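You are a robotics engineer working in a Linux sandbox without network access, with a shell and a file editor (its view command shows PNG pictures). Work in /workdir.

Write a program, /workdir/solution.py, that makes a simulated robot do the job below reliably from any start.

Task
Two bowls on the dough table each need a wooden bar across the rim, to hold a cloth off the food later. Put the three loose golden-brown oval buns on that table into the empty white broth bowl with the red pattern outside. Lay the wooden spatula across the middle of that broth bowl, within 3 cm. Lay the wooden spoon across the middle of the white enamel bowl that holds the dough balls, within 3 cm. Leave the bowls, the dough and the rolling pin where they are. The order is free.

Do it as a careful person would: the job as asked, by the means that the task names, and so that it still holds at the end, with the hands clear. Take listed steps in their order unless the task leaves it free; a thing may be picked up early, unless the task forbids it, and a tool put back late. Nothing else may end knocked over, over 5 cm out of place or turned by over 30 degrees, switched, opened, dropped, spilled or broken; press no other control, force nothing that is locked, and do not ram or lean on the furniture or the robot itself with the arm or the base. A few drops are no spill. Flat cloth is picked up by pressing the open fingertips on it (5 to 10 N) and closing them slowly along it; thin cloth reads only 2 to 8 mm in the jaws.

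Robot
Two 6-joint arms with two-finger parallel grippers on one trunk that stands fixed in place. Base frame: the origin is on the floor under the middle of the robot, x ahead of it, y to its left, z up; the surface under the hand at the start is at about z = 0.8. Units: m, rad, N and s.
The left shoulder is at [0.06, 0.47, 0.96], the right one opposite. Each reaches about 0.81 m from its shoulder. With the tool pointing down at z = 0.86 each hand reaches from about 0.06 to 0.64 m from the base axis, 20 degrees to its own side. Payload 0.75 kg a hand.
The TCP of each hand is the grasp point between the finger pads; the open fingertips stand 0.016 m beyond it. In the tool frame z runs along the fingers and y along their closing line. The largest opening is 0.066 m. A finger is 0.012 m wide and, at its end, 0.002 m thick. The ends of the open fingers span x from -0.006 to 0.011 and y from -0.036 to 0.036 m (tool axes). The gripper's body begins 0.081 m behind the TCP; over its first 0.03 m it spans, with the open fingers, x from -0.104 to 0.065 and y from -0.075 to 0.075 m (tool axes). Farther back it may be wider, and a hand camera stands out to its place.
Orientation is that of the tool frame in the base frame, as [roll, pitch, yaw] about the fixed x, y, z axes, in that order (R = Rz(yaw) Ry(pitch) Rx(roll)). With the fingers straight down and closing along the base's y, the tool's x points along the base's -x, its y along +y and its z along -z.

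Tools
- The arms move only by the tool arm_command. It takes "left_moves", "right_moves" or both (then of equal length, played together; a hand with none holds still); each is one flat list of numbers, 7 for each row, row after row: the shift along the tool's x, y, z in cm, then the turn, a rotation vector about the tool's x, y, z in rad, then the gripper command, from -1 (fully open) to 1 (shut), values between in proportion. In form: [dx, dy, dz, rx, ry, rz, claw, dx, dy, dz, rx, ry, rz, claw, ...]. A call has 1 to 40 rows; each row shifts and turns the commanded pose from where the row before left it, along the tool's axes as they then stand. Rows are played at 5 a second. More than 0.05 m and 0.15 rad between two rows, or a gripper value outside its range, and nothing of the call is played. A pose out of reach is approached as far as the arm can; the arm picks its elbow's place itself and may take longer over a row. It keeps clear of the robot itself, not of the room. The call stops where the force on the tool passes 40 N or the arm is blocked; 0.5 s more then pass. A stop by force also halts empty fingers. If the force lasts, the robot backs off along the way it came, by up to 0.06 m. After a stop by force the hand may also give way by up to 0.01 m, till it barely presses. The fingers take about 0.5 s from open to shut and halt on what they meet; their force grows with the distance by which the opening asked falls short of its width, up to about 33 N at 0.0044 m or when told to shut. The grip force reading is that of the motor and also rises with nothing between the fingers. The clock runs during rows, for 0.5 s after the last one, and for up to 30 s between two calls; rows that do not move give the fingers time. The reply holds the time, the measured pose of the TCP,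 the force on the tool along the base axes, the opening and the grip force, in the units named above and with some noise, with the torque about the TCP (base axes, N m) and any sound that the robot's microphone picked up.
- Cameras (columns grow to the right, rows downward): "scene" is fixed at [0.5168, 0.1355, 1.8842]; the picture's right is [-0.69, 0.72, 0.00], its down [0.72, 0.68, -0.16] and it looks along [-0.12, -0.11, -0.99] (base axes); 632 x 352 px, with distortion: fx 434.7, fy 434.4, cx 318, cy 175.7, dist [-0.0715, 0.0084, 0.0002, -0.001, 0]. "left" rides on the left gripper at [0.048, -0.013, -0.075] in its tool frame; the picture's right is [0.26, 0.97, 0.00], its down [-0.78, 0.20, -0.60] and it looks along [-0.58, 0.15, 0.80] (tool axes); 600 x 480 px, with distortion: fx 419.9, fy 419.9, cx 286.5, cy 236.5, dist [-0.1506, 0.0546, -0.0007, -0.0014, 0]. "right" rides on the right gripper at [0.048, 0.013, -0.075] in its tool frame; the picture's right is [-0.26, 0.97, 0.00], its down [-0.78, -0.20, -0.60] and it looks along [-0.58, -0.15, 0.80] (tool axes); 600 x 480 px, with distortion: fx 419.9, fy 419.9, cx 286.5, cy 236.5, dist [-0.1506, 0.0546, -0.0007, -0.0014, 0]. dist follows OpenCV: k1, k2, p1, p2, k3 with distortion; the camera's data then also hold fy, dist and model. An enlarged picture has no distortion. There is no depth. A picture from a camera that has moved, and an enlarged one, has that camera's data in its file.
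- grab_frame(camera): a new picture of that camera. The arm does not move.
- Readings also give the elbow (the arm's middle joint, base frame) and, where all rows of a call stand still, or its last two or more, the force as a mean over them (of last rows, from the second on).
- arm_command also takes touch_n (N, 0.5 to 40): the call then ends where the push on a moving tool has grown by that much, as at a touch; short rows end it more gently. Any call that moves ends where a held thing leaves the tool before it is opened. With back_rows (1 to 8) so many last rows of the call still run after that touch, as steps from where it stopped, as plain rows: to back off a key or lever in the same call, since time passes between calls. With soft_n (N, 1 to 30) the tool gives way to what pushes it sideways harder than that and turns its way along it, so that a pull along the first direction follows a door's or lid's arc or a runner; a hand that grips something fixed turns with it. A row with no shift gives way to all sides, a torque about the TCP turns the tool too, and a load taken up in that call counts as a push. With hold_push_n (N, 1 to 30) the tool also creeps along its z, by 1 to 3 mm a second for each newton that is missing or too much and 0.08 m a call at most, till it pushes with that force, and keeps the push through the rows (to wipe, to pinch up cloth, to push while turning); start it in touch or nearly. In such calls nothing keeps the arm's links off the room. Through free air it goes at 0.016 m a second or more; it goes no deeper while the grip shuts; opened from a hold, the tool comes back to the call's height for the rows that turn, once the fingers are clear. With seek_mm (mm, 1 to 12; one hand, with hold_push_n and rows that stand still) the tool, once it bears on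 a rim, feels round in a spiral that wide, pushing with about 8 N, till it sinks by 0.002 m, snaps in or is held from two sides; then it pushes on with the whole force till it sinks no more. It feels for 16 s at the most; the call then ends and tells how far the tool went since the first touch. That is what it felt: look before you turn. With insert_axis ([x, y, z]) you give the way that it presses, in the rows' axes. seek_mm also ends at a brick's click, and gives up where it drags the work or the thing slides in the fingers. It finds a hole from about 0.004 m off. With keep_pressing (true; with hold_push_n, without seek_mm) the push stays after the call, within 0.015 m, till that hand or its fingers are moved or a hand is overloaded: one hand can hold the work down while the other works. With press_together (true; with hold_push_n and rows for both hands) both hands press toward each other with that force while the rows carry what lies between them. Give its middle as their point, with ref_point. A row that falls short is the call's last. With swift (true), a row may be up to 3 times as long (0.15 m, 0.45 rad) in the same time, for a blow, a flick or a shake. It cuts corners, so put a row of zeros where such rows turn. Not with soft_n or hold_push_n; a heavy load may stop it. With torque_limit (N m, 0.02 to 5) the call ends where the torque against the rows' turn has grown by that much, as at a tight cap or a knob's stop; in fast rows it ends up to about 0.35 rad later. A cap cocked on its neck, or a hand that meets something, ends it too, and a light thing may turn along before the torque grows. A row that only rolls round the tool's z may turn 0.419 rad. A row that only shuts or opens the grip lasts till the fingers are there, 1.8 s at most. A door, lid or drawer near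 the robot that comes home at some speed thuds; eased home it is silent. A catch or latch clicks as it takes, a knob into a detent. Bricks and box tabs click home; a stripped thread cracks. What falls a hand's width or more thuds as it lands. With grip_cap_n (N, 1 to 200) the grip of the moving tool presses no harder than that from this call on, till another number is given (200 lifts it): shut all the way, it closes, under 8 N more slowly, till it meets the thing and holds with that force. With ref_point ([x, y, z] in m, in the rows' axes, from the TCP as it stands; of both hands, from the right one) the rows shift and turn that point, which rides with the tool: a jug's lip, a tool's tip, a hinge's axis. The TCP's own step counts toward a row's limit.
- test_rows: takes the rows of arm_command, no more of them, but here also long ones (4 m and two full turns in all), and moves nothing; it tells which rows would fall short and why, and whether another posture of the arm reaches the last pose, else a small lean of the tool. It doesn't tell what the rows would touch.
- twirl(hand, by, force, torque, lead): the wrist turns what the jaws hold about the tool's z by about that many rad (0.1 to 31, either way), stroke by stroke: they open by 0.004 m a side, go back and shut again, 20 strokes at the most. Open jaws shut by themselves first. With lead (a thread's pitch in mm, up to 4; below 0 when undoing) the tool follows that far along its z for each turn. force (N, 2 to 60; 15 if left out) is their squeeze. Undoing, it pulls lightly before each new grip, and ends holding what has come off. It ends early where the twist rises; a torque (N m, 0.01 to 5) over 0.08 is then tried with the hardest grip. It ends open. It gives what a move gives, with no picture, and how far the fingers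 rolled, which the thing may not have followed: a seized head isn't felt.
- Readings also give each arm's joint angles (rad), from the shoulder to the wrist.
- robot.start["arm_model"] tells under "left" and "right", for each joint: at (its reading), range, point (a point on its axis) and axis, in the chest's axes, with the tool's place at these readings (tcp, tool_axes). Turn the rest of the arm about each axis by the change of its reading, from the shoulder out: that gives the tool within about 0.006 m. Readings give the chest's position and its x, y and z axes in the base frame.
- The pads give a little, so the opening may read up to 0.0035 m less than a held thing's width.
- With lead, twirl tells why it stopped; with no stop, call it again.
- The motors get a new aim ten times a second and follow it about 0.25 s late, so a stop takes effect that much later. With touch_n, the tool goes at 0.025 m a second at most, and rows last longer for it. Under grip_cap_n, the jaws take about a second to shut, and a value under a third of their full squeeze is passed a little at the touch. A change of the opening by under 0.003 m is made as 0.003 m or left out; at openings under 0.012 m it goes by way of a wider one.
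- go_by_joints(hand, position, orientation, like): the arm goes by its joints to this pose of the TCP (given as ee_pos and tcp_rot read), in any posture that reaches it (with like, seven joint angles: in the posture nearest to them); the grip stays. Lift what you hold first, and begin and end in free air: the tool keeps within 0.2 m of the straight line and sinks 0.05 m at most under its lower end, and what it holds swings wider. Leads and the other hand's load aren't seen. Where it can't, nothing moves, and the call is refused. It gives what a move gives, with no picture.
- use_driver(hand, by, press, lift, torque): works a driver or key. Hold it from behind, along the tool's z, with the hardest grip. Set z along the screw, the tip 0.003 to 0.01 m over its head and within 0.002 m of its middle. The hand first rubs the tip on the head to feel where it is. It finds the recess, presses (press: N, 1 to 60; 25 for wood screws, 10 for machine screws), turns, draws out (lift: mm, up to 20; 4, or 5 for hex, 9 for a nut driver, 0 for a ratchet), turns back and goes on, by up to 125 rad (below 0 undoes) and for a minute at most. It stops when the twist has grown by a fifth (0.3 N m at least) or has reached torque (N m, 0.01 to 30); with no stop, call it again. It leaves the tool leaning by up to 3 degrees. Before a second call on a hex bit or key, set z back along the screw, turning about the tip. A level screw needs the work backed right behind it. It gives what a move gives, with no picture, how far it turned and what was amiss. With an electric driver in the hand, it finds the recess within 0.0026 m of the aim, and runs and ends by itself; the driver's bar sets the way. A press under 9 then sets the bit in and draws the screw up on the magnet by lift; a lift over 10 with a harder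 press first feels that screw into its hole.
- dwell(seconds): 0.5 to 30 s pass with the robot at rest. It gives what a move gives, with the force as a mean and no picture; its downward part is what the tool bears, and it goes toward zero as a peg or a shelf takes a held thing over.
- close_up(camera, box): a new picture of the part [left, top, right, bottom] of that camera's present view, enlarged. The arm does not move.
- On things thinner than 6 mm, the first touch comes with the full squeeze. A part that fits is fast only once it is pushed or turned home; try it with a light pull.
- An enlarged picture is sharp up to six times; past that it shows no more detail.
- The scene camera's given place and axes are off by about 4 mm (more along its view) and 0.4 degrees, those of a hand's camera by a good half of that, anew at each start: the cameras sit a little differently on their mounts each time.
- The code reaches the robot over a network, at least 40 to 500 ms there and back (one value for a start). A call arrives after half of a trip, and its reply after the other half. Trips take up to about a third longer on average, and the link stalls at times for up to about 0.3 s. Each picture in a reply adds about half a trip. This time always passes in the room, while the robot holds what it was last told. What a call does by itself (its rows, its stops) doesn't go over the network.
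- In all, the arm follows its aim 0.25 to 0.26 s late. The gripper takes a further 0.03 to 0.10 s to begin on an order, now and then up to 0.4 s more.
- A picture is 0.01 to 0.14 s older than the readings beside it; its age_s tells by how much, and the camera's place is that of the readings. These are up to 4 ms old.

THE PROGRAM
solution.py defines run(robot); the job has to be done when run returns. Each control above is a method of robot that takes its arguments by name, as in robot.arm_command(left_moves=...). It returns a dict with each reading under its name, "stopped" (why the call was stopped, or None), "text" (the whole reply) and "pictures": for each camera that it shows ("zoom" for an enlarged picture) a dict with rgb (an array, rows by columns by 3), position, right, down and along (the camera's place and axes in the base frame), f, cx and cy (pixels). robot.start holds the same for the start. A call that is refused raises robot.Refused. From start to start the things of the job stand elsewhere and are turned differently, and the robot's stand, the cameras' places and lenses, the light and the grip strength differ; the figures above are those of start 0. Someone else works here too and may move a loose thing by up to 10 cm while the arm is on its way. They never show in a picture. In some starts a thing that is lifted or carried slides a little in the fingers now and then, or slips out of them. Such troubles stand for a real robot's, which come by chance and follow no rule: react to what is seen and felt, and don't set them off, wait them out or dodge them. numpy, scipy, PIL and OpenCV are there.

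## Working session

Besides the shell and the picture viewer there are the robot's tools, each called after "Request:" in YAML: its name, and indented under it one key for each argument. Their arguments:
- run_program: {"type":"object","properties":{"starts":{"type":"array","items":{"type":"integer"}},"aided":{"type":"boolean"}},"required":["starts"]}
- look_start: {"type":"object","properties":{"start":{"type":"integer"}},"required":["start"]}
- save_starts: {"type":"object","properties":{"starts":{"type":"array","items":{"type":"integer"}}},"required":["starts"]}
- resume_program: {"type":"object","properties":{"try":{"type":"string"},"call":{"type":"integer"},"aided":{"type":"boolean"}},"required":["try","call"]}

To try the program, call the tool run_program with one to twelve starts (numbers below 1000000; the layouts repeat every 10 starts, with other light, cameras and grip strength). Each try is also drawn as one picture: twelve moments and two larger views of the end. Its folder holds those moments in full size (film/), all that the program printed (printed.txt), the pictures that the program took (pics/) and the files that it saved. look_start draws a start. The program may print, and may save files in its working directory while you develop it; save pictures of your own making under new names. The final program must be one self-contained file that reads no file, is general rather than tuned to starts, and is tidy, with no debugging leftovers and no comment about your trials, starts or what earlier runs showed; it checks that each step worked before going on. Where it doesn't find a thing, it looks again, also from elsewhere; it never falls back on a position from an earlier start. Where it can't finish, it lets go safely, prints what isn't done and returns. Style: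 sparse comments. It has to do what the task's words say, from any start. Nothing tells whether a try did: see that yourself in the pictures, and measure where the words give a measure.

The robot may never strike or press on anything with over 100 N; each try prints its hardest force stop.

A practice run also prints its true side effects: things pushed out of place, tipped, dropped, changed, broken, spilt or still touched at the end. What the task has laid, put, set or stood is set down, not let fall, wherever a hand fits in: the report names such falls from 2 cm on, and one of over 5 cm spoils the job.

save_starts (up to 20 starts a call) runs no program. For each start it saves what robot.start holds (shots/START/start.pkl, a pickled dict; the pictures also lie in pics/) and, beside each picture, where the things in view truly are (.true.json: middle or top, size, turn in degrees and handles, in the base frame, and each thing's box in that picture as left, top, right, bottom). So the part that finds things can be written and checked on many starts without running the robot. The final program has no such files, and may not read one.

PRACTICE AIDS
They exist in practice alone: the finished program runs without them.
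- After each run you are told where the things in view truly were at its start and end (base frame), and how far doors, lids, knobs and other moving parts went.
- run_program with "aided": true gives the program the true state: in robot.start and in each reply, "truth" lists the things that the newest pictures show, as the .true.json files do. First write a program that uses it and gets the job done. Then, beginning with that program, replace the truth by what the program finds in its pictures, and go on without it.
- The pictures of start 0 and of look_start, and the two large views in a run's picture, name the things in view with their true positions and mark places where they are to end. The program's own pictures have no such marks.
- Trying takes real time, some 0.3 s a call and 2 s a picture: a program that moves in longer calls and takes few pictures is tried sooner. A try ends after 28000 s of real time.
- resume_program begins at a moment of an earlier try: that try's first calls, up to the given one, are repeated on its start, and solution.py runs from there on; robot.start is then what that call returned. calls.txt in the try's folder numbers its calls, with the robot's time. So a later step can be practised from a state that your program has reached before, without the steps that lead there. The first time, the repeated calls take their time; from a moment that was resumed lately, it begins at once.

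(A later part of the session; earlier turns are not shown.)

Request:
run_program:
  starts: [530,531,532,533,534,535,536,537,538,539,545,548]
  aided: true

```text
start 530: the program ran to its end; ended at 247 s after 217 calls; force stops 0; side effects: none; picture: runs/025_start530/film.png
truly, at the start (base frame, m): baursak middle [0.321, 0.209, 0.814], turned -10.0 degrees; broth bowl middle [0.5, 0.16, 0.836], turned 90.0 degrees; baursak middle [0.366, 0.0, 0.814], turned -35.0 degrees; baursak middle [0.373, 0.066, 0.814], turned 1.0 degrees; wooden spoon middle [0.444, -0.303, 0.808], turned -180.0 degrees; enamel bowl middle [0.53, -0.06, 0.835], turned 90.0 degrees; wooden spatula middle [0.412, 0.32, 0.806], turned -180.0 degrees; chilled dough ball middle [0.487, -0.085, 0.821], turned 90.0 degrees; chilled dough ball middle [0.53, -0.025, 0.82], turned 90.0 degrees; chilled dough ball middle [0.573, -0.085, 0.822], turned 90.0 degrees; rolling pin middle [0.625, 0.24, 0.824], turned -90.0 degrees
truly, at the end (base frame, m): baursak middle [0.513, 0.148, 0.822], turned -5.0 degrees; broth bowl middle [0.5, 0.16, 0.836], turned 90.0 degrees; baursak middle [0.507, 0.189, 0.827], turned -74.0 degrees; baursak middle [0.476, 0.166, 0.824], turned 81.0 degrees; wooden spoon middle [0.53, -0.057, 0.878], turned -163.0 degrees; enamel bowl middle [0.53, -0.06, 0.835], turned 90.0 degrees; wooden spatula middle [0.506, 0.16, 0.877], turned 170.0 degrees
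truly, parts that move: rusk mill crank turns from 0 (shut) to 360 (open) degrees: 0 at the start, 0 to 0 on the way, 0 at the end; wafer iron switch turns from -12 (shut) to 12 (open) degrees: -12 at the start, -12 to -12 on the way, -12 at the end; dough roller crank turns from 0 (shut) to 360 (open) degrees: -0 at the start, -0 to -0 on the way, -0 at the end
again: the handle is not where it was
Done.

start 531: the program ran to its end; ended at 261 s after 212 calls; force stops 0; side effects: none; picture: runs/025_start531/film.png
truly, at the start (base frame, m): baursak middle [0.349, 0.148, 0.814], turned 155.0 degrees; broth bowl middle [0.519, 0.222, 0.836], turned 170.0 degrees; baursak middle [0.422, -0.046, 0.814], turned -31.0 degrees; baursak middle [0.381, 0.065, 0.814], turned -121.0 degrees; wooden spoon middle [0.442, -0.259, 0.808], turned 180.0 degrees; enamel bowl middle [0.58, -0.06, 0.835], turned 90.0 degrees; wooden spatula middle [0.438, 0.415, 0.806], turned -180.0 degrees; chilled dough ball middle [0.537, -0.085, 0.821], turned 90.0 degrees; chilled dough ball middle [0.58, -0.025, 0.82], turned 90.0 degrees; chilled dough ball middle [0.623, -0.085, 0.822], turned 90.0 degrees; rolling pin middle [0.675, 0.24, 0.824], turned -90.0 degrees
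truly, at the end (base frame, m): baursak middle [0.521, 0.218, 0.822], turned 156.0 degrees; broth bowl middle [0.519, 0.222, 0.836], turned 170.0 degrees; baursak middle [0.536, 0.247, 0.836], turned 58.0 degrees; baursak middle [0.488, 0.238, 0.838], turned -32.0 degrees; wooden spoon middle [0.581, -0.058, 0.878], turned -167.0 degrees; enamel bowl middle [0.58, -0.06, 0.835], turned 90.0 degrees; wooden spatula middle [0.524, 0.221, 0.877], turned -180.0 degrees
truly, parts that move: rusk mill crank turns from 0 (shut) to 360 (open) degrees: 0 at the start, 0 to 0 on the way, 0 at the end; wafer iron switch turns from -12 (shut) to 12 (open) degrees: -12 at the start, -12 to -12 on the way, -12 at the end; dough roller crank turns from 0 (shut) to 360 (open) degrees: -0 at the start, -0 to -0 on the way, -0 at the end
Done.

start 532: the program ran to its end; ended at 266 s after 217 calls; force stops 0; side effects: none; picture: runs/025_start532/film.png
truly, at the start (base frame, m): baursak middle [0.335, 0.154, 0.814], turned 95.0 degrees; broth bowl middle [0.493, 0.142, 0.836], turned 179.0 degrees; baursak middle [0.312, -0.144, 0.814], turned 69.0 degrees; baursak middle [0.338, 0.057, 0.814], turned 4.0 degrees; wooden spoon middle [0.45, -0.353, 0.808], turned 180.0 degrees; enamel bowl middle [0.53, -0.06, 0.835], turned 90.0 degrees; wooden spatula middle [0.422, 0.313, 0.806], turned -180.0 degrees; chilled dough ball middle [0.487, -0.085, 0.821], turned 90.0 degrees; chilled dough ball middle [0.53, -0.025, 0.82], turned 90.0 degrees; chilled dough ball middle [0.573, -0.085, 0.822], turned 90.0 degrees
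truly, at the end (base frame, m): baursak middle [0.506, 0.143, 0.822], turned 123.0 degrees; broth bowl middle [0.491, 0.143, 0.836], turned 178.0 degrees; baursak middle [0.472, 0.166, 0.827], turned 95.0 degrees; baursak middle [0.47, 0.126, 0.826], turned 12.0 degrees; wooden spoon middle [0.537, -0.06, 0.878], turned -165.0 degrees; enamel bowl middle [0.53, -0.06, 0.835], turned 90.0 degrees; wooden spatula middle [0.497, 0.14, 0.877], turned 179.0 degrees
truly, parts that move: dough roller crank turns from 0 (shut) to 360 (open) degrees: -0 at the start, -0 to -0 on the way, -0 at the end; wafer iron switch turns from -12 (shut) to 12 (open) degrees: -12 at the start, -12 to -12 on the way, -12 at the end
again: the handle is not where it was
Done.

start 533: the program ran to its end; ended at 284 s after 248 calls; force stops 0; side effects: none; picture: runs/025_start533/film.png
truly, at the start (base frame, m): baursak middle [0.389, 0.261, 0.814], turned 155.0 degrees; broth bowl middle [0.54, 0.21, 0.836], turned 7.0 degrees; baursak middle [0.355, 0.03, 0.814], turned 6.0 degrees; baursak middle [0.403, 0.139, 0.814], turned 35.0 degrees; wooden spoon middle [0.45, -0.283, 0.808], turned -180.0 degrees; enamel bowl middle [0.58, -0.01, 0.835], turned 90.0 degrees; wooden spatula middle [0.486, 0.455, 0.806], turned -180.0 degrees; chilled dough ball middle [0.537, -0.035, 0.821], turned 90.0 degrees; chilled dough ball middle [0.58, 0.025, 0.82], turned 90.0 degrees; chilled dough ball middle [0.623, -0.035, 0.822], turned 90.0 degrees
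truly, at the end (base frame, m): baursak middle [0.513, 0.213, 0.823], turned 170.0 degrees; broth bowl middle [0.532, 0.21, 0.836], turned 7.0 degrees; baursak middle [0.542, 0.236, 0.832], turned -84.0 degrees; baursak middle [0.554, 0.197, 0.825], turned -15.0 degrees; wooden spoon middle [0.574, -0.015, 0.878], turned -149.0 degrees; enamel bowl middle [0.58, -0.01, 0.835], turned 90.0 degrees; wooden spatula middle [0.539, 0.205, 0.877], turned 179.0 degrees
truly, parts that move: rusk mill crank turns from 0 (shut) to 360 (open) degrees: 0 at the start, 0 to 0 on the way, 0 at the end; wafer iron switch turns from -12 (shut) to 12 (open) degrees: -12 at the start, -12 to -12 on the way, -12 at the end; dough roller crank turns from 0 (shut) to 360 (open) degrees: -0 at the start, -0 to -0 on the way, -0 at the end
again: it slipped out of the fingers
again: it slipped out of the fingers
Done.

start 534: the program ran to its end; ended at 295 s after 198 calls; force stops 0; side effects: none; picture: runs/025_start534/film.png
truly, at the start (base frame, m): baursak middle [0.405, 0.182, 0.814], turned -14.0 degrees; broth bowl middle [0.55, 0.11, 0.836], turned 90.0 degrees; baursak middle [0.34, 0.049, 0.814], turned 90.0 degrees; baursak middle [0.357, 0.115, 0.814], turned -172.0 degrees; wooden spoon middle [0.587, -0.39, 0.808], turned 180.0 degrees; enamel bowl middle [0.58, -0.11, 0.835], turned 90.0 degrees; wooden spatula middle [0.47, 0.311, 0.806], turned -180.0 degrees; chilled dough ball middle [0.537, -0.135, 0.821], turned 90.0 degrees; chilled dough ball middle [0.58, -0.075, 0.82], turned 90.0 degrees; chilled dough ball middle [0.623, -0.135, 0.822], turned 90.0 degrees
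truly, at the end (base frame, m): baursak middle [0.562, 0.09, 0.824], turned -61.0 degrees; broth bowl middle [0.548, 0.109, 0.836], turned 88.0 degrees; baursak middle [0.556, 0.132, 0.827], turned 132.0 degrees; baursak middle [0.527, 0.11, 0.822], turned 82.0 degrees; wooden spoon middle [0.582, -0.11, 0.878], turned -176.0 degrees; enamel bowl middle [0.58, -0.11, 0.835], turned 90.0 degrees; wooden spatula middle [0.552, 0.108, 0.877], turned -178.0 degrees
truly, parts that move: rusk mill crank turns from 0 (shut) to 360 (open) degrees: 0 at the start, 0 to 0 on the way, 0 at the end; wafer iron switch turns from -12 (shut) to 12 (open) degrees: -12 at the start, -12 to -12 on the way, -12 at the end; wafer iron lid turns from 0 (shut) to 100 (open) degrees: -0 at the start, -0 to -0 on the way, -0 at the end; dough roller crank turns from 0 (shut) to 360 (open) degrees: -0 at the start, -0 to -0 on the way, -0 at the end
Done.

start 535: the program ran to its end; ended at 247 s after 208 calls; force stops 0; side effects: none; picture: runs/025_start535/film.png
truly, at the start (base frame, m): baursak middle [0.328, 0.182, 0.814], turned -44.0 degrees; broth bowl middle [0.499, 0.172, 0.836], turned -175.0 degrees; baursak middle [0.325, -0.095, 0.814], turned -96.0 degrees; baursak middle [0.351, 0.102, 0.814], turned -27.0 degrees; wooden spoon middle [0.438, -0.248, 0.808], turned 180.0 degrees; enamel bowl middle [0.53, -0.06, 0.835], turned 90.0 degrees; wooden spatula middle [0.44, 0.332, 0.806], turned -180.0 degrees; chilled dough ball middle [0.487, -0.085, 0.821], turned 90.0 degrees; rolling pin middle [0.625, 0.24, 0.824], turned -90.0 degrees; chilled dough ball middle [0.53, -0.025, 0.82], turned 90.0 degrees; chilled dough ball middle [0.573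, -0.085, 0.822], turned 90.0 degrees; rusk middle [0.66, 0.501, 0.813], turned 0.0 degrees; rusk middle [0.635, 0.544, 0.813], turned -120.0 degrees; saucer middle [0.66, 0.53, 0.809], turned -90.0 degrees
truly, at the end (base frame, m): baursak middle [0.516, 0.165, 0.823], turned -25.0 degrees; broth bowl middle [0.499, 0.172, 0.836], turned -175.0 degrees; baursak middle [0.483, 0.152, 0.832], turned -105.0 degrees; baursak middle [0.479, 0.189, 0.825], turned -18.0 degrees; wooden spoon middle [0.533, -0.058, 0.878], turned -165.0 degrees; enamel bowl middle [0.53, -0.06, 0.835], turned 90.0 degrees; wooden spatula middle [0.505, 0.169, 0.877], turned 179.0 degrees
truly, parts that move: rusk mill crank turns from 0 (shut) to 360 (open) degrees: 0 at the start, 0 to 0 on the way, 0 at the end; wafer iron switch turns from -12 (shut) to 12 (open) degrees: -12 at the start, -12 to -12 on the way, -12 at the end; dough roller crank turns from 0 (shut) to 360 (open) degrees: -0 at the start, -0 to -0 on the way, -0 at the end
Done.

start 536: the program ran to its end; ended at 246 s after 211 calls; force stops 0; side effects: none; picture: runs/025_start536/film.png
truly, at the start (base frame, m): baursak middle [0.323, 0.166, 0.814], turned -169.0 degrees; broth bowl middle [0.5, 0.11, 0.836], turned 90.0 degrees; baursak middle [0.311, -0.054, 0.814], turned 3.0 degrees; baursak middle [0.347, 0.04, 0.814], turned -88.0 degrees; wooden spoon middle [0.412, -0.298, 0.808], turned -180.0 degrees; enamel bowl middle [0.53, -0.11, 0.835], turned 90.0 degrees; wooden spatula middle [0.42, 0.316, 0.806], turned -180.0 degrees; chilled dough ball middle [0.487, -0.135, 0.821], turned 90.0 degrees; chilled dough ball middle [0.53, -0.075, 0.82], turned 90.0 degrees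; chilled dough ball middle [0.573, -0.135, 0.822], turned 90.0 degrees; rolling pin middle [0.625, 0.19, 0.824], turned -90.0 degrees
truly, at the end (base frame, m): baursak middle [0.514, 0.094, 0.823], turned 141.0 degrees; broth bowl middle [0.5, 0.11, 0.836], turned 90.0 degrees; baursak middle [0.471, 0.103, 0.83], turned 2.0 degrees; baursak middle [0.495, 0.133, 0.824], turned -26.0 degrees; wooden spoon middle [0.536, -0.107, 0.878], turned -178.0 degrees; enamel bowl middle [0.53, -0.11, 0.835], turned 90.0 degrees; wooden spatula middle [0.51, 0.106, 0.877], turned 174.0 degrees
truly, parts that move: rusk mill crank turns from 0 (shut) to 360 (open) degrees: 0 at the start, 0 to 0 on the way, 0 at the end; dough roller crank turns from 0 (shut) to 360 (open) degrees: -0 at the start, -0 to -0 on the way, -0 at the end; wafer iron switch turns from -12 (shut) to 12 (open) degrees: -12 at the start, -12 to -12 on the way, -12 at the end
Done.

start 537: the program ran to its end; ended at 265 s after 205 calls; force stops 0; side effects: none; picture: runs/025_start537/film.png
truly, at the start (base frame, m): baursak middle [0.369, 0.216, 0.814], turned -79.0 degrees; broth bowl middle [0.542, 0.209, 0.836], turned 180.0 degrees; baursak middle [0.417, -0.049, 0.814], turned -139.0 degrees; baursak middle [0.392, 0.141, 0.814], turned 166.0 degrees; wooden spoon middle [0.445, -0.211, 0.808], turned -180.0 degrees; enamel bowl middle [0.58, -0.01, 0.835], turned 90.0 degrees; wooden spatula middle [0.435, 0.413, 0.806], turned -180.0 degrees; chilled dough ball middle [0.537, -0.035, 0.821], turned 90.0 degrees; chilled dough ball middle [0.58, 0.025, 0.82], turned 90.0 degrees; chilled dough ball middle [0.623, -0.035, 0.822], turned 90.0 degrees
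truly, at the end (base frame, m): baursak middle [0.559, 0.205, 0.822], turned -12.0 degrees; broth bowl middle [0.542, 0.209, 0.836], turned 180.0 degrees; baursak middle [0.521, 0.193, 0.826], turned -63.0 degrees; baursak middle [0.525, 0.232, 0.825], turned 176.0 degrees; wooden spoon middle [0.58, -0.007, 0.878], turned -158.0 degrees; enamel bowl middle [0.58, -0.01, 0.835], turned 90.0 degrees; wooden spatula middle [0.549, 0.21, 0.877], turned -179.0 degrees
truly, parts that move: dough roller crank turns from 0 (shut) to 360 (open) degrees: -0 at the start, -0 to -0 on the way, -0 at the end; wafer iron switch turns from -12 (shut) to 12 (open) degrees: -12 at the start, -12 to -12 on the way, -12 at the end
Done.

start 538: the program ran to its end; ended at 240 s after 213 calls; force stops 0; side effects: none; picture: runs/025_start538/film.png
truly, at the start (base frame, m): baursak middle [0.35, 0.146, 0.814], turned 5.0 degrees; broth bowl middle [0.55, 0.21, 0.836], turned 90.0 degrees; baursak middle [0.43, -0.014, 0.814], turned -85.0 degrees; baursak middle [0.427, 0.255, 0.814], turned 84.0 degrees; wooden spoon middle [0.48, -0.307, 0.808], turned -180.0 degrees; enamel bowl middle [0.58, -0.01, 0.835], turned 90.0 degrees; wooden spatula middle [0.444, 0.331, 0.806], turned -180.0 degrees; chilled dough ball middle [0.537, -0.035, 0.821], turned 90.0 degrees; chilled dough ball middle [0.58, 0.025, 0.82], turned 90.0 degrees; chilled dough ball middle [0.623, -0.035, 0.822], turned 90.0 degrees
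truly, at the end (base frame, m): baursak middle [0.526, 0.221, 0.825], turned -30.0 degrees; broth bowl middle [0.55, 0.21, 0.836], turned 90.0 degrees; baursak middle [0.542, 0.186, 0.826], turned 174.0 degrees; baursak middle [0.57, 0.215, 0.822], turned 107.0 degrees; wooden spoon middle [0.581, -0.005, 0.878], turned -155.0 degrees; enamel bowl middle [0.58, -0.01, 0.835], turned 90.0 degrees; wooden spatula middle [0.558, 0.205, 0.877], turned -179.0 degrees
truly, parts that move: rusk mill crank turns from 0 (shut) to 360 (open) degrees: 0 at the start, 0 to 0 on the way, 0 at the end; wafer iron switch turns from -12 (shut) to 12 (open) degrees: -12 at the start, -12 to -12 on the way, -12 at the end; dough roller crank turns from 0 (shut) to 360 (open) degrees: -0 at the start, -0 to -0 on the way, -0 at the end
Done.

start 539: the program ran to its end; ended at 253 s after 217 calls; force stops 0; side effects: none; picture: runs/025_start539/film.png
truly, at the start (base frame, m): baursak middle [0.411, 0.176, 0.814], turned 42.0 degrees; broth bowl middle [0.55, 0.16, 0.836], turned 90.0 degrees; baursak middle [0.416, -0.1, 0.814], turned -54.0 degrees; baursak middle [0.403, 0.086, 0.814], turned 151.0 degrees; wooden spoon middle [0.475, -0.229, 0.808], turned 180.0 degrees; enamel bowl middle [0.58, -0.06, 0.835], turned 90.0 degrees; wooden spatula middle [0.46, 0.407, 0.806], turned -180.0 degrees; chilled dough ball middle [0.537, -0.085, 0.821], turned 90.0 degrees; chilled dough ball middle [0.58, -0.025, 0.82], turned 90.0 degrees; rolling pin middle [0.675, 0.24, 0.824], turned -90.0 degrees; chilled dough ball middle [0.623, -0.085, 0.822], turned 90.0 degrees
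truly, at the end (base frame, m): baursak middle [0.565, 0.158, 0.823], turned -10.0 degrees; broth bowl middle [0.547, 0.166, 0.836], turned 91.0 degrees; baursak middle [0.522, 0.153, 0.831], turned -1.0 degrees; baursak middle [0.532, 0.187, 0.825], turned 134.0 degrees; wooden spoon middle [0.588, -0.056, 0.878], turned -158.0 degrees; enamel bowl middle [0.58, -0.06, 0.835], turned 90.0 degrees; wooden spatula middle [0.554, 0.166, 0.877], turned 179.0 degrees
truly, parts that move: rusk mill crank turns from 0 (shut) to 360 (open) degrees: 0 at the start, 0 to 0 on the way, 0 at the end; wafer iron switch turns from -12 (shut) to 12 (open) degrees: -12 at the start, -12 to -12 on the way, -12 at the end; dough roller crank turns from 0 (shut) to 360 (open) degrees: -0 at the start, -0 to -0 on the way, -0 at the end
Done.

start 545: the program ran to its end; ended at 237 s after 206 calls; force stops 0; side effects: none; picture: runs/025_start545/film.png
truly, at the start (base frame, m): baursak middle [0.328, 0.182, 0.814], turned -44.0 degrees; broth bowl middle [0.499, 0.172, 0.836], turned -175.0 degrees; baursak middle [0.325, -0.095, 0.814], turned -96.0 degrees; baursak middle [0.351, 0.102, 0.814], turned -27.0 degrees; wooden spoon middle [0.438, -0.248, 0.808], turned 180.0 degrees; enamel bowl middle [0.53, -0.06, 0.835], turned 90.0 degrees; wooden spatula middle [0.44, 0.332, 0.806], turned -180.0 degrees; chilled dough ball middle [0.487, -0.085, 0.821], turned 90.0 degrees; chilled dough ball middle [0.53, -0.025, 0.82], turned 90.0 degrees; chilled dough ball middle [0.573, -0.085, 0.822], turned 90.0 degrees
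truly, at the end (base frame, m): baursak middle [0.516, 0.166, 0.822], turned -24.0 degrees; broth bowl middle [0.499, 0.172, 0.836], turned -175.0 degrees; baursak middle [0.484, 0.149, 0.834], turned -115.0 degrees; baursak middle [0.476, 0.187, 0.826], turned -56.0 degrees; wooden spoon middle [0.536, -0.057, 0.878], turned -170.0 degrees; enamel bowl middle [0.53, -0.06, 0.835], turned 90.0 degrees; wooden spatula middle [0.502, 0.168, 0.877], turned 179.0 degrees
truly, parts that move: wafer iron switch turns from -12 (shut) to 12 (open) degrees: -12 at the start, -12 to -12 on the way, -12 at the end; dough roller crank turns from 0 (shut) to 360 (open) degrees: -0 at the start, -0 to -0 on the way, -0 at the end
Done.

start 548: the program ran to its end; ended at 265 s after 214 calls; force stops 0; side effects: none; picture: runs/025_start548/film.png
truly, at the start (base frame, m): baursak middle [0.35, 0.146, 0.814], turned 5.0 degrees; broth bowl middle [0.55, 0.21, 0.836], turned 90.0 degrees; baursak middle [0.43, -0.014, 0.814], turned -85.0 degrees; baursak middle [0.427, 0.255, 0.814], turned 84.0 degrees; wooden spoon middle [0.48, -0.307, 0.808], turned -180.0 degrees; enamel bowl middle [0.58, -0.01, 0.835], turned 90.0 degrees; wooden spatula middle [0.444, 0.331, 0.806], turned -180.0 degrees; chilled dough ball middle [0.537, -0.035, 0.821], turned 90.0 degrees; chilled dough ball middle [0.58, 0.025, 0.82], turned 90.0 degrees; chilled dough ball middle [0.623, -0.035, 0.822], turned 90.0 degrees
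truly, at the end (base frame, m): baursak middle [0.524, 0.216, 0.825], turned -24.0 degrees; broth bowl middle [0.549, 0.211, 0.836], turned 91.0 degrees; baursak middle [0.538, 0.185, 0.835], turned -81.0 degrees; baursak middle [0.566, 0.205, 0.822], turned 99.0 degrees; wooden spoon middle [0.586, -0.004, 0.878], turned -150.0 degrees; enamel bowl middle [0.58, -0.01, 0.835], turned 90.0 degrees; wooden spatula middle [0.556, 0.208, 0.877], turned -179.0 degrees
truly, parts that move: dough roller crank turns from 0 (shut) to 360 (open) degrees: -0 at the start, -0 to -0 on the way, -0 at the end; wafer iron switch turns from -12 (shut) to 12 (open) degrees: -12 at the start, -12 to -12 on the way, -12 at the end
Done.
```

```bash
cd /workdir/w && cat mk.sh && diff main.py main_v15.py && ./mk.sh final && wc ../solution.py && grep -n "DEV" ../solution.py; awk 'length>120' ../solution.py | wc -l
```

```text
#!/bin/bash
cd /workdir/w
if [ "$1" = final ]; then grep -v '#DEV' main.py > ../solution.py; else
python3 - "$1" <<'PY'
import sys
s=open('main.py').read()+(open(f'trouble_{sys.argv[1]}.py').read() if sys.argv[1] else '')+open('devtail.py').read()
s=s.replace('\n_run = run\n','''\n_run = run
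import builtins
_f = open('dev.txt', 'a')
def print(*a, **k):
    builtins.print(*a, **k, file=_f, flush=True)
    if a and str(a[0]).startswith(('again', 'Not done', 'Done')): builtins.print(*a, **k)
''')
open('../solution.py','w').write(s)
PY
fi
python3 -m py_compile ../solution.py && wc -l ../solution.py
855 ../solution.py
  855  4788 39857 ../solution.py
0
```

```bash
cd /workdir/w && sed -n 1,450p ../solution.py
```

```text
"""Puts three buns into the broth bowl, then lays the spatula and the spoon across the two bowls.

Places are reckoned as the scene camera sees them; the hand cameras tell how far the arms are off from that.
"""
from collections import namedtuple
from copy import copy
from itertools import chain, islice, permutations, product

import cv2
import numpy as np
from scipy.cluster.vq import kmeans2
from scipy.spatial.distance import cdist
from scipy.spatial.transform import Rotation

TABLE = 0.80
AREA = (0.26, 0.80, -0.58, 0.58)
UP = np.array([0.0, 0.0, 1.0])

BROTH, ENAMEL = "broth bowl", "enamel bowl"
RIM = {BROTH: (0.0785, 0.873), ENAMEL: (0.107, 0.870)}  # radius, height
BOWL_OF = {"spatula": BROTH, "spoon": ENAMEL}
HALF_WIDTH_MM = {  # along the utensil, from the handle's end to the head
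    "spoon": [(-150, 2), (-147, 5.8), (-60, 5.8), (60, 5.1), (66, 6.5), (75, 15), (82, 20), (95, 23.5),
              (110, 24.4), (125, 22.7), (136, 18.5), (145, 11), (149.5, 2)],
    "spatula": [(-149, 2), (-145, 7.5), (-135, 9.5), (-125, 8.7), (-113, 6), (0, 5.3), (71, 5.3), (79, 9),
                (99, 29), (144, 29.5), (147.5, 15), (148.5, 1)],
}
HALF_LENGTH = 0.15
HANDLE_RADIUS = 0.006
GRASP = 0.028  # from a utensil's middle toward its head
HEAD_INWARD = {"spatula": 0.007, "spoon": 0.003}  # the rim bears the head, not the neck
BUNS = 3
BUN_HALF = np.array([0.0245, 0.0195, 0.0145])
CAP_AREA = 1.27e-3
BUN_GRIP_N = 4.5
CONTENTS = 0.835  # about the top of what lies in a bowl

OPEN = 0.066
TIP = 0.016
WRIST = 0.2
EASY_REACH, FULL_REACH = 0.555, 0.59  # shoulder to wrist
SLACK = 0.02  # lost in the joints when they turn from lowering to lifting
CARRY, BAR_CARRY = 0.917, 0.93

Plan = namedtuple("Plan", "cost hand point axes")
BarPlan = namedtuple("BarPlan", "cost hand axes goal")


class Retry(Exception):
    """This attempt is off; look again and start the step anew."""


# Geometry

def turn(yaw):
    return Rotation.from_euler("z", yaw).as_matrix()


def heading(yaw):
    return np.array([np.cos(yaw), np.sin(yaw), 0.0])


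def bearing(start, end):
    return np.arctan2(end[1] - start[1], end[0] - start[0])


def wrap(angle):
    return (angle + np.pi) % (2 * np.pi) - np.pi


def apart(a, b):
    return np.linalg.norm(np.asarray(a)[..., :2] - np.asarray(b)[..., :2], axis=-1)


def pushed_out(point, middle, distance):
    """The point, moved level till it is at least so far from the middle."""
    return point + np.r_[(point - middle)[:2], 0] * max(distance / apart(point, middle) - 1, 0)


def degrees(first, last, step):
    return np.radians(np.arange(first, last + step / 2, step))


def tool_axes(yaw, lean):
    """Fingers down and leaning toward the heading yaw, closing level across it."""
    return Rotation.from_euler("yz", [-lean, yaw]).as_matrix() @ np.diag([-1.0, 1.0, -1.0])


def level(point, yaw=0.0):
    return np.r_[point[:3], 0, 0, yaw]


def frame(pose):
    return Rotation.from_euler("xyz", pose[3:]).as_matrix()


def along(pose, offsets):
    return pose[:3] + np.multiply.outer(offsets, frame(pose)[:, 0])


def length_of(pose):
    return along(pose, np.linspace(-HALF_LENGTH, HALF_LENGTH, 31))


def same_bar(a, b):
    return apart(a, b) < 0.06 or np.mean(apart(length_of(a)[:, None], length_of(b)).min(1) < 0.03) > 0.3


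def around(point, half):
    return point[0] - half, point[0] + half, point[1] - half, point[1] + half


def plane(area, z, step):
    x, y = np.meshgrid(np.arange(*area[:2], step), np.arange(*area[2:], step), indexing="ij")
    return np.stack([x, y, np.full_like(x, z)], -1)


def outline(name, step=0.004):
    """Points round a thing's edge and their outward normals, in its own frame."""
    if name in RIM:
        normals = np.array([heading(yaw) for yaw in degrees(0, 357, 3)])
        return normals * RIM[name][0], normals
    side = np.array(HALF_WIDTH_MM[name]) / 1000
    loop = np.vstack([side * [1, -1], side[::-1], side[:1] * [1, -1]])
    run = np.r_[0, np.cumsum(np.linalg.norm(np.diff(loop, axis=0), axis=1))]
    at = np.arange(0, run[-1], step)
    points = np.c_[np.interp(at, run, loop[:, 0]), np.interp(at, run, loop[:, 1]), 0 * at]
    normals = np.cross(np.roll(points, -1, 0) - np.roll(points, 1, 0), UP)
    return points, normals / np.linalg.norm(normals, axis=1, keepdims=True)


def gripper_points(opening):
    """Points on the outside of the fingers and of the body, in the tool frame."""
    fingers = [(0.002 + x * (0.008 + 0.16 * d), y * (opening / 2 + t * (0.003 + 0.36 * d)), TIP - d)
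               for d in np.linspace(0, 0.097, 10) for x in (-1, 1) for y in (-1, 1) for t in (0, 1)]
    body = product(np.linspace(-0.104, 0.065, 7), np.linspace(-0.075, 0.075, 7), (-0.081, -0.11))
    return np.array(fingers + list(body))


def bun_underside():
    return np.array([BUN_HALF * (np.sin(tilt) * heading(yaw) - np.cos(tilt) * UP)
                     for tilt, yaw in product(degrees(15, 90, 25), degrees(0, 330, 30))])


def bowl_gap(points, name, middle):
    """Rough distance of points from a bowl's wall."""
    radius, top = RIM[name]
    depth = np.clip(top - points[..., 2], 0, top - TABLE) / (top - TABLE)
    wall = radius + 0.002 - 0.04 * depth ** 2
    return np.hypot(apart(points, middle) - wall, np.maximum(points[..., 2] - top, 0)) - 0.003


def broth_floor(radius):
    """The height of the broth bowl's inside at this distance from its middle."""
    return TABLE + 0.008 + 0.065 * np.clip((radius - 0.028) / 0.048, 0, 1) ** 1.6


def rest_on(ground, offsets, weight_at=0.012):
    """The height at the middle and the slope of a bar that lies on this ground profile."""
    head, tail = offsets > weight_at, offsets < weight_at
    slopes = (ground[head] - ground[tail, None]) / (offsets[head] - offsets[tail, None])
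    heights = ground[tail, None] + slopes * (weight_at - offsets[tail, None])
    slope = slopes.flat[heights.argmax()]
    return heights.max() - slope * weight_at + HANDLE_RADIUS, np.clip(slope, -0.7, 0.7)


def cheapest(plans):
    return min((plan for plan in plans if np.isfinite(plan.cost)), key=lambda plan: plan.cost, default=None)


# Seeing

class View:
    """One picture with its camera."""

    def __init__(self, picture, offset=0.0):
        self.eye = np.array(picture["position"], float) - offset
        self.axes = np.array([picture["right"], picture["down"], picture["along"]], float)
        self.focal = np.array([picture["f"], picture.get("fy", picture["f"])])
        self.middle = np.array([picture["cx"], picture["cy"]])
        self.dist = np.array(picture.get("dist", np.zeros(5)), float)
        red, green, blue = cv2.split(cv2.GaussianBlur(np.asarray(picture["rgb"], np.float32), (0, 0), 0.7))
        self.size = np.array(red.shape[::-1])
        self.credit = 0.5 * np.float32((red < 120) & (red - blue < 30))  # for edges that an arm may hide
        self.white = (1.5 * blue - 0.5 * red) / 50
        self.tan = (green - blue) / 10
        self.yellow = np.log((green + 15) / (blue + 15))
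        orange = self.yellow + 2 * np.log((red + 15) / (green + 15)) + green / 300
        wood = orange[(red - blue > 35) & (self.yellow < 0.5)]
        self.orange = orange - (np.median(wood) if wood.size > 1000 else 1.17)

    def layer_of(self, name):
        return self.white if name in RIM else self.tan

    def project(self, points):
        q = (np.asarray(points, float) - self.eye) @ self.axes.T
        xy = q[..., :2] / np.maximum(q[..., 2:], 1e-3)
        x, y = xy[..., 0], xy[..., 1]
        r2 = np.minimum(x * x + y * y, 2.0)
        k1, k2, p1, p2, k3 = self.dist
        k = 1 + r2 * (k1 + r2 * (k2 + r2 * k3))
        bent = [x * k + 2 * p1 * x * y + p2 * (r2 + 2 * x * x), y * k + p1 * (r2 + 2 * y * y) + 2 * p2 * x * y]
        return np.stack(bent, -1) * self.focal + self.middle

    def sample(self, layer, points):
        """The layer's values at a 2-D array of points; NaN outside the picture."""
        uv = np.clip(self.project(points), -9, 9999).astype(np.float32)
        return cv2.remap(layer, uv[..., 0], uv[..., 1], cv2.INTER_LINEAR, borderValue=np.nan)

    def at_height(self, points, z):
        return self.eye + (points - self.eye) * (z - self.eye[2]) / (points[..., 2:] - self.eye[2])

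    def behind(self, bowls):
        """The same view, with credit for the edges that these bowls hide."""
        view = copy(self)
        view.credit = self.credit.copy()
        for name, middle in bowls.items():
            rim = np.clip(self.project(middle + 1.03 * outline(name)[0]), -9999, 9999)
            cv2.fillPoly(view.credit, [np.int32(rim)], 0.7)
        return view


def sweep(view, name, z, area=AREA, count=1, step=0.003):
    """The likeliest level poses of a thing's outline in the area, at height z."""
    points, normals = outline(name)
    margin = int(np.abs(points).max() / step) + 4
    grid = plane(np.add(area, np.array([-1, 1, -1, 1]) * margin * step), z, step)
    flat = cv2.GaussianBlur(view.sample(view.layer_of(name), grid), (5, 5), 0.8)
    fall = -np.nan_to_num(np.stack(np.gradient(flat), -1))
    fall /= np.linalg.norm(fall, axis=-1, keepdims=True) + 0.25
    inner = grid[margin:-margin, margin:-margin]
    peaks = []
    for yaw in [0.0] if name in RIM else degrees(0, 357.5, 2.5):
        cells = np.round(points @ turn(yaw).T / step).astype(int)[:, :2]
        low = cells.min(0)
        stencil = np.zeros((*(cells.max(0) + 1 - low), 2), np.float32)
        np.add.at(stencil, tuple((cells - low).T), (normals @ turn(yaw).T)[:, :2])
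        score = cv2.matchTemplate(fall, stencil, cv2.TM_CCORR)[margin + low[0]:, margin + low[1]:]
        score = score[:inner.shape[0], :inner.shape[1]].copy()
        for _ in range(count):
            _, top, _, (col, row) = cv2.minMaxLoc(score)
            peaks.append((top, level(inner[row, col], yaw)))
            cv2.circle(score, (col, row), 25, -1e3, -1)
    poses = []
    for _, pose in sorted(peaks, key=lambda peak: -peak[0]):
        if all(apart(pose, other) > 0.06 for other in poses):
            poses.append(pose)
    return poses[:count]


def support(view, name, poses, gap):
    """For each pose, the share of the thing's outline that edges bear out."""
    points, normals = outline(name)
    turns = Rotation.from_euler("xyz", poses[:, 3:]).as_matrix().transpose(0, 2, 1)
    inner, outer = ((points + side * gap * normals) @ turns + poses[:, None, :3] for side in (-1, 1))
    edge = np.tanh(view.sample(view.layer_of(name), inner) - view.sample(view.layer_of(name), outer))
    credit = view.sample(view.credit, inner)
    return np.where(credit > 0.25, np.maximum(credit, 0.5), np.nan_to_num(edge)).mean(1)


def fit(view, name, pose, length, width, yaw=0.0):
    """Refines a pose by up to so much along it, across it and round; returns it with its support."""
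    spread, step = np.array([length, width, yaw]), np.array([0.003, 0.003, 0.02])
    for gap in (0.0035, 0.0025, 0.002):
        moves = np.array(list(product(*[np.arange(-n, n + 1) for n in np.ceil(spread / step - 1e-6)]))) * step
        poses = pose + np.c_[moves[:, :2] @ frame(pose).T[:2], 0 * moves[:, :2], moves[:, 2]]
        score = support(view, name, poses, gap)
        pose = poses[score.argmax()]
        spread, step = np.minimum(spread, step), step / 3
    return pose, score.max()


def bowl_in(view, name, area=AREA):
    return fit(view, name, sweep(view, name, RIM[name][1], area)[0], 0.004, 0.004)


def handle_near(view, guess, pose, step=0.0005):
    """A handle's two edges near a point: the point moved onto its axis, and how clear they are."""
    across = np.arange(-0.06, 0.06, step)
    best = (guess, 0.0)
    for skew in degrees(-12, 12, 1):
        way, side, _ = (turn(skew) @ frame(pose)).T
        strip = guess + np.linspace(-0.06, 0.02, 33)[:, None, None] * way + across[:, None] * side
        shade = view.sample(view.yellow, strip)
        rise = np.nan_to_num(np.tanh((shade[:, 4:] - shade[:, :-4]) / 0.25)).mean(0)
        for cells in range(14, 36):
            pair = np.sqrt(np.maximum(rise[:-cells], 0) * np.maximum(-rise[cells:], 0))
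            if pair.max() > best[1]:
                best = (guess + (across[pair.argmax() + 2] + cells * step / 2) * side, pair.max())
    return best


def bun_caps(view, area=AREA, step=0.001):
    """The buns' orange caps as (pose, area as a share of one whole cap, or NaN if the picture cuts it off)."""
    grid = plane(area, TABLE + 0.018, step)
    flat = view.sample(view.orange, grid)
    mask = (np.nan_to_num(flat) > 0.42).astype(np.uint8)
    mask = cv2.morphologyEx(mask, cv2.MORPH_OPEN, cv2.getStructuringElement(cv2.MORPH_ELLIPSE, (15, 15)))
    border = cv2.dilate(np.isnan(flat).astype(np.uint8), np.ones((5, 5)))
    count, labels = cv2.connectedComponents(mask)
    caps = []
    for blob in (labels == k for k in range(1, count)):
        cells = np.argwhere(blob)
        size = len(cells) * step ** 2 / CAP_AREA
        if np.percentile(flat[blob], 80) < 0.55 or not 0.35 < size < 3.6:
            continue
        parts = int(size / 1.15 + 0.5) if size > 1.7 else 1
        _, part_of = kmeans2(cells.astype(float), parts, minit="++", seed=0)
        for part in np.unique(part_of):
            hull = cv2.convexHull(np.int32(cells[part_of == part, ::-1]))  # closes over the gloss
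            cap = grid[cv2.fillConvexPoly(np.zeros_like(mask), hull, 1) > 0]
            _, axes = np.linalg.eigh(np.cov(cap[:, :2].T))
            ray = cap.mean(0) - view.eye
            stretch = np.hypot(1, 0.6 * np.hypot(*ray[:2]) / ray[2])  # of the dome's far half, seen at a slant
            middle = cap.mean(0) - 0.0085 * (stretch - 1) * heading(bearing(view.eye, cap.mean(0)))
            share = len(cap) * step ** 2 / CAP_AREA * 2 / (1 + stretch)
            caps.append((level(middle, np.arctan2(axes[1, 1], axes[0, 1])), np.nan if border[blob].any() else share))
    return caps


class Filling:
    """What lies in the broth bowl, as heights round its middle."""
    STEP, HALF = 0.001, 0.08

    def __init__(self, view, bowl):
        grid = plane(around(bowl, self.HALF), TABLE + 0.028, self.STEP)
        radius = apart(grid, bowl)
        seen = apart(grid, view.at_height(bowl, TABLE + 0.028)) < RIM[BROTH][0] - 0.002
        mask = ((view.sample(view.yellow, grid) > 0.3) & seen & (radius < 0.07)).astype(np.uint8)
        mask = cv2.morphologyEx(mask, cv2.MORPH_OPEN, np.ones((5, 5)))
        self.cover = mask.sum() * self.STEP ** 2 / (np.pi * BUN_HALF[0] * BUN_HALF[1])
        self.count = int(np.searchsorted([0.45, 1.5, 2.5], self.cover))
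        inward = np.minimum(cv2.distanceTransform(mask, cv2.DIST_L2, 3) * self.STEP / BUN_HALF[1], 1)
        dome = BUN_HALF[2] * (1 + np.sqrt(1 - (1 - inward) ** 2))
        self.tops = np.where(mask, broth_floor(radius - 0.012) + dome, 0)

    def height(self, offsets, margin):
        cells = np.clip((offsets[..., :2] + self.HALF) / self.STEP, 0, len(self.tops) - 2).astype(int)
        return np.maximum(self.tops[cells[..., 0], cells[..., 1]], broth_floor(apart(offsets, 0 * UP) + margin))


# Moving

class Hand:
    def __init__(self, job, side):
        self.job, self.side = job, side
        start = job.robot.start
        self.shoulder = np.add(start["arm_model"][side]["point"][1], start["chest position"])
        self.opening = OPEN
        self.least_width = 0.0  # of what it holds
        self.taken_at = None
        self.parked = self.lowering = False

    @property
    def place(self):
        return np.array(self.job.state[self.side + "_ee_pos"]) - self.job.offset

    @property
    def axes(self):
        return Rotation.from_euler("xyz", self.job.state[self.side + "_tcp_rot"]).as_matrix()

    @property
    def width(self):
        return self.job.state[self.side + "_grip_width"]

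    @property
    def push(self):
        return self.job.state[self.side + "_contact_force"][2]

    def strain(self, axes, *points):
        """The cost of stretching to these points; infinite where the arm can't."""
        wrists = np.array(points) - WRIST * axes[:, 2]
        stretch = np.linalg.norm(wrists - self.shoulder, axis=1).max()
        twist = max(abs(wrap(np.arctan2(-axes[0, 1], axes[1, 1]) - bearing(self.shoulder, wrist))) for wrist in wrists)
        if stretch > FULL_REACH or twist > 1.7 or apart(wrists, self.shoulder).min() < 0.15:
            return np.inf
        return 50 * max(stretch - EASY_REACH, 0)

    def rows(self, point, axes, speed, rest):
        """An eased straight path from the present pose, then some rows at rest."""
        shift, start = point - self.place, self.axes
        spin = Rotation.from_matrix(start.T @ axes).as_rotvec()
        count = int(min(36, max(np.linalg.norm(shift) / (0.2 * speed), np.linalg.norm(spin) / 0.11) * 1.3 + 1))
        shares = np.minimum(np.minimum(np.arange(count), np.arange(count)[::-1]) + 1.0, 2)
        rows, done = [], 0.0
        for share in np.r_[shares / shares.sum(), np.zeros(rest)]:
            now = start @ Rotation.from_rotvec(spin * done).as_matrix()
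            rows += [*(now.T @ shift * share * 100), *(spin * share), 1 - 2 * self.opening / OPEN]
            done += share
        return [float(x) for x in rows]

    def go(self, point, axes=None, speed=0.2, rest=0, **options):
        self.parked = self.lowering = False
        rows = self.rows(point, self.axes if axes is None else axes, speed, rest)
        self.job.state = self.job.robot.arm_command(**{self.side + "_moves": rows}, **options)
        stopped = self.job.state["stopped"]
        if self.taken_at and (self.width < self.least_width or "left the tool" in (stopped or "")):
            self.taken_at = None
            raise Retry("it slipped out of the fingers")
        if stopped:
            raise Retry(f"the arm was stopped: {stopped}")

    def rise(self, point, speed=0.1):
        axes = self.axes
        self.go(point + SLACK * UP, axes, speed)
        for _ in range(2):
            if self.place[2] < point[2] - 0.006:
                self.go(point, axes, speed)

    def sink(self, point, axes, speed=0.1, within=0.003):
        """Down to a point and never back up, so that the joints' slack stays on one side."""
        for _ in range(4):
            self.go(np.r_[point[:2], min(point[2], self.place[2])], axes, speed)
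            if apart(self.place, point) < within and self.place[2] < point[2] + within:
                return

    def step_down(self, drop):
        """Returns by how much the hand fell short of the step."""
        aim = self.place - drop * UP
        self.go(aim, speed=0.03)
        self.lowering = True
        return self.place[2] - aim[2]

    def lower(self, z, step=0.004, give=0.003):
        """Straight down in short steps, to z or until the hand no longer follows; tells whether it met something."""
        for _ in range(0 if self.lowering else 4):  # the joints' slack goes first
            if self.step_down(0.003) < 0.001:
                break
        lag = 0.0
        while self.place[2] > z + 0.001:
            before = self.push
            lag = 0.5 * lag + self.step_down(min(step, self.place[2] - z))
            if lag > (give / 2 if self.push > max(before, 3) + 5 else give):
                self.ease_off()
                return True
        return False

    def ease_off(self):
        """Takes the push off what the hand has met; the joints' slack keeps it from rising."""
        for _ in range(4):
            self.go(self.place + 0.003 * UP, speed=0.03)
            if self.push < 4:
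                return

    def take(self, newtons, least_width, most_width):
        self.opening = 0.0
        self.go(self.place, rest=4, grip_cap_n=newtons)
        if not least_width < self.width < most_width:
            raise Retry("the fingers missed it")
        self.least_width, self.taken_at = least_width, (self.place, self.axes)
```

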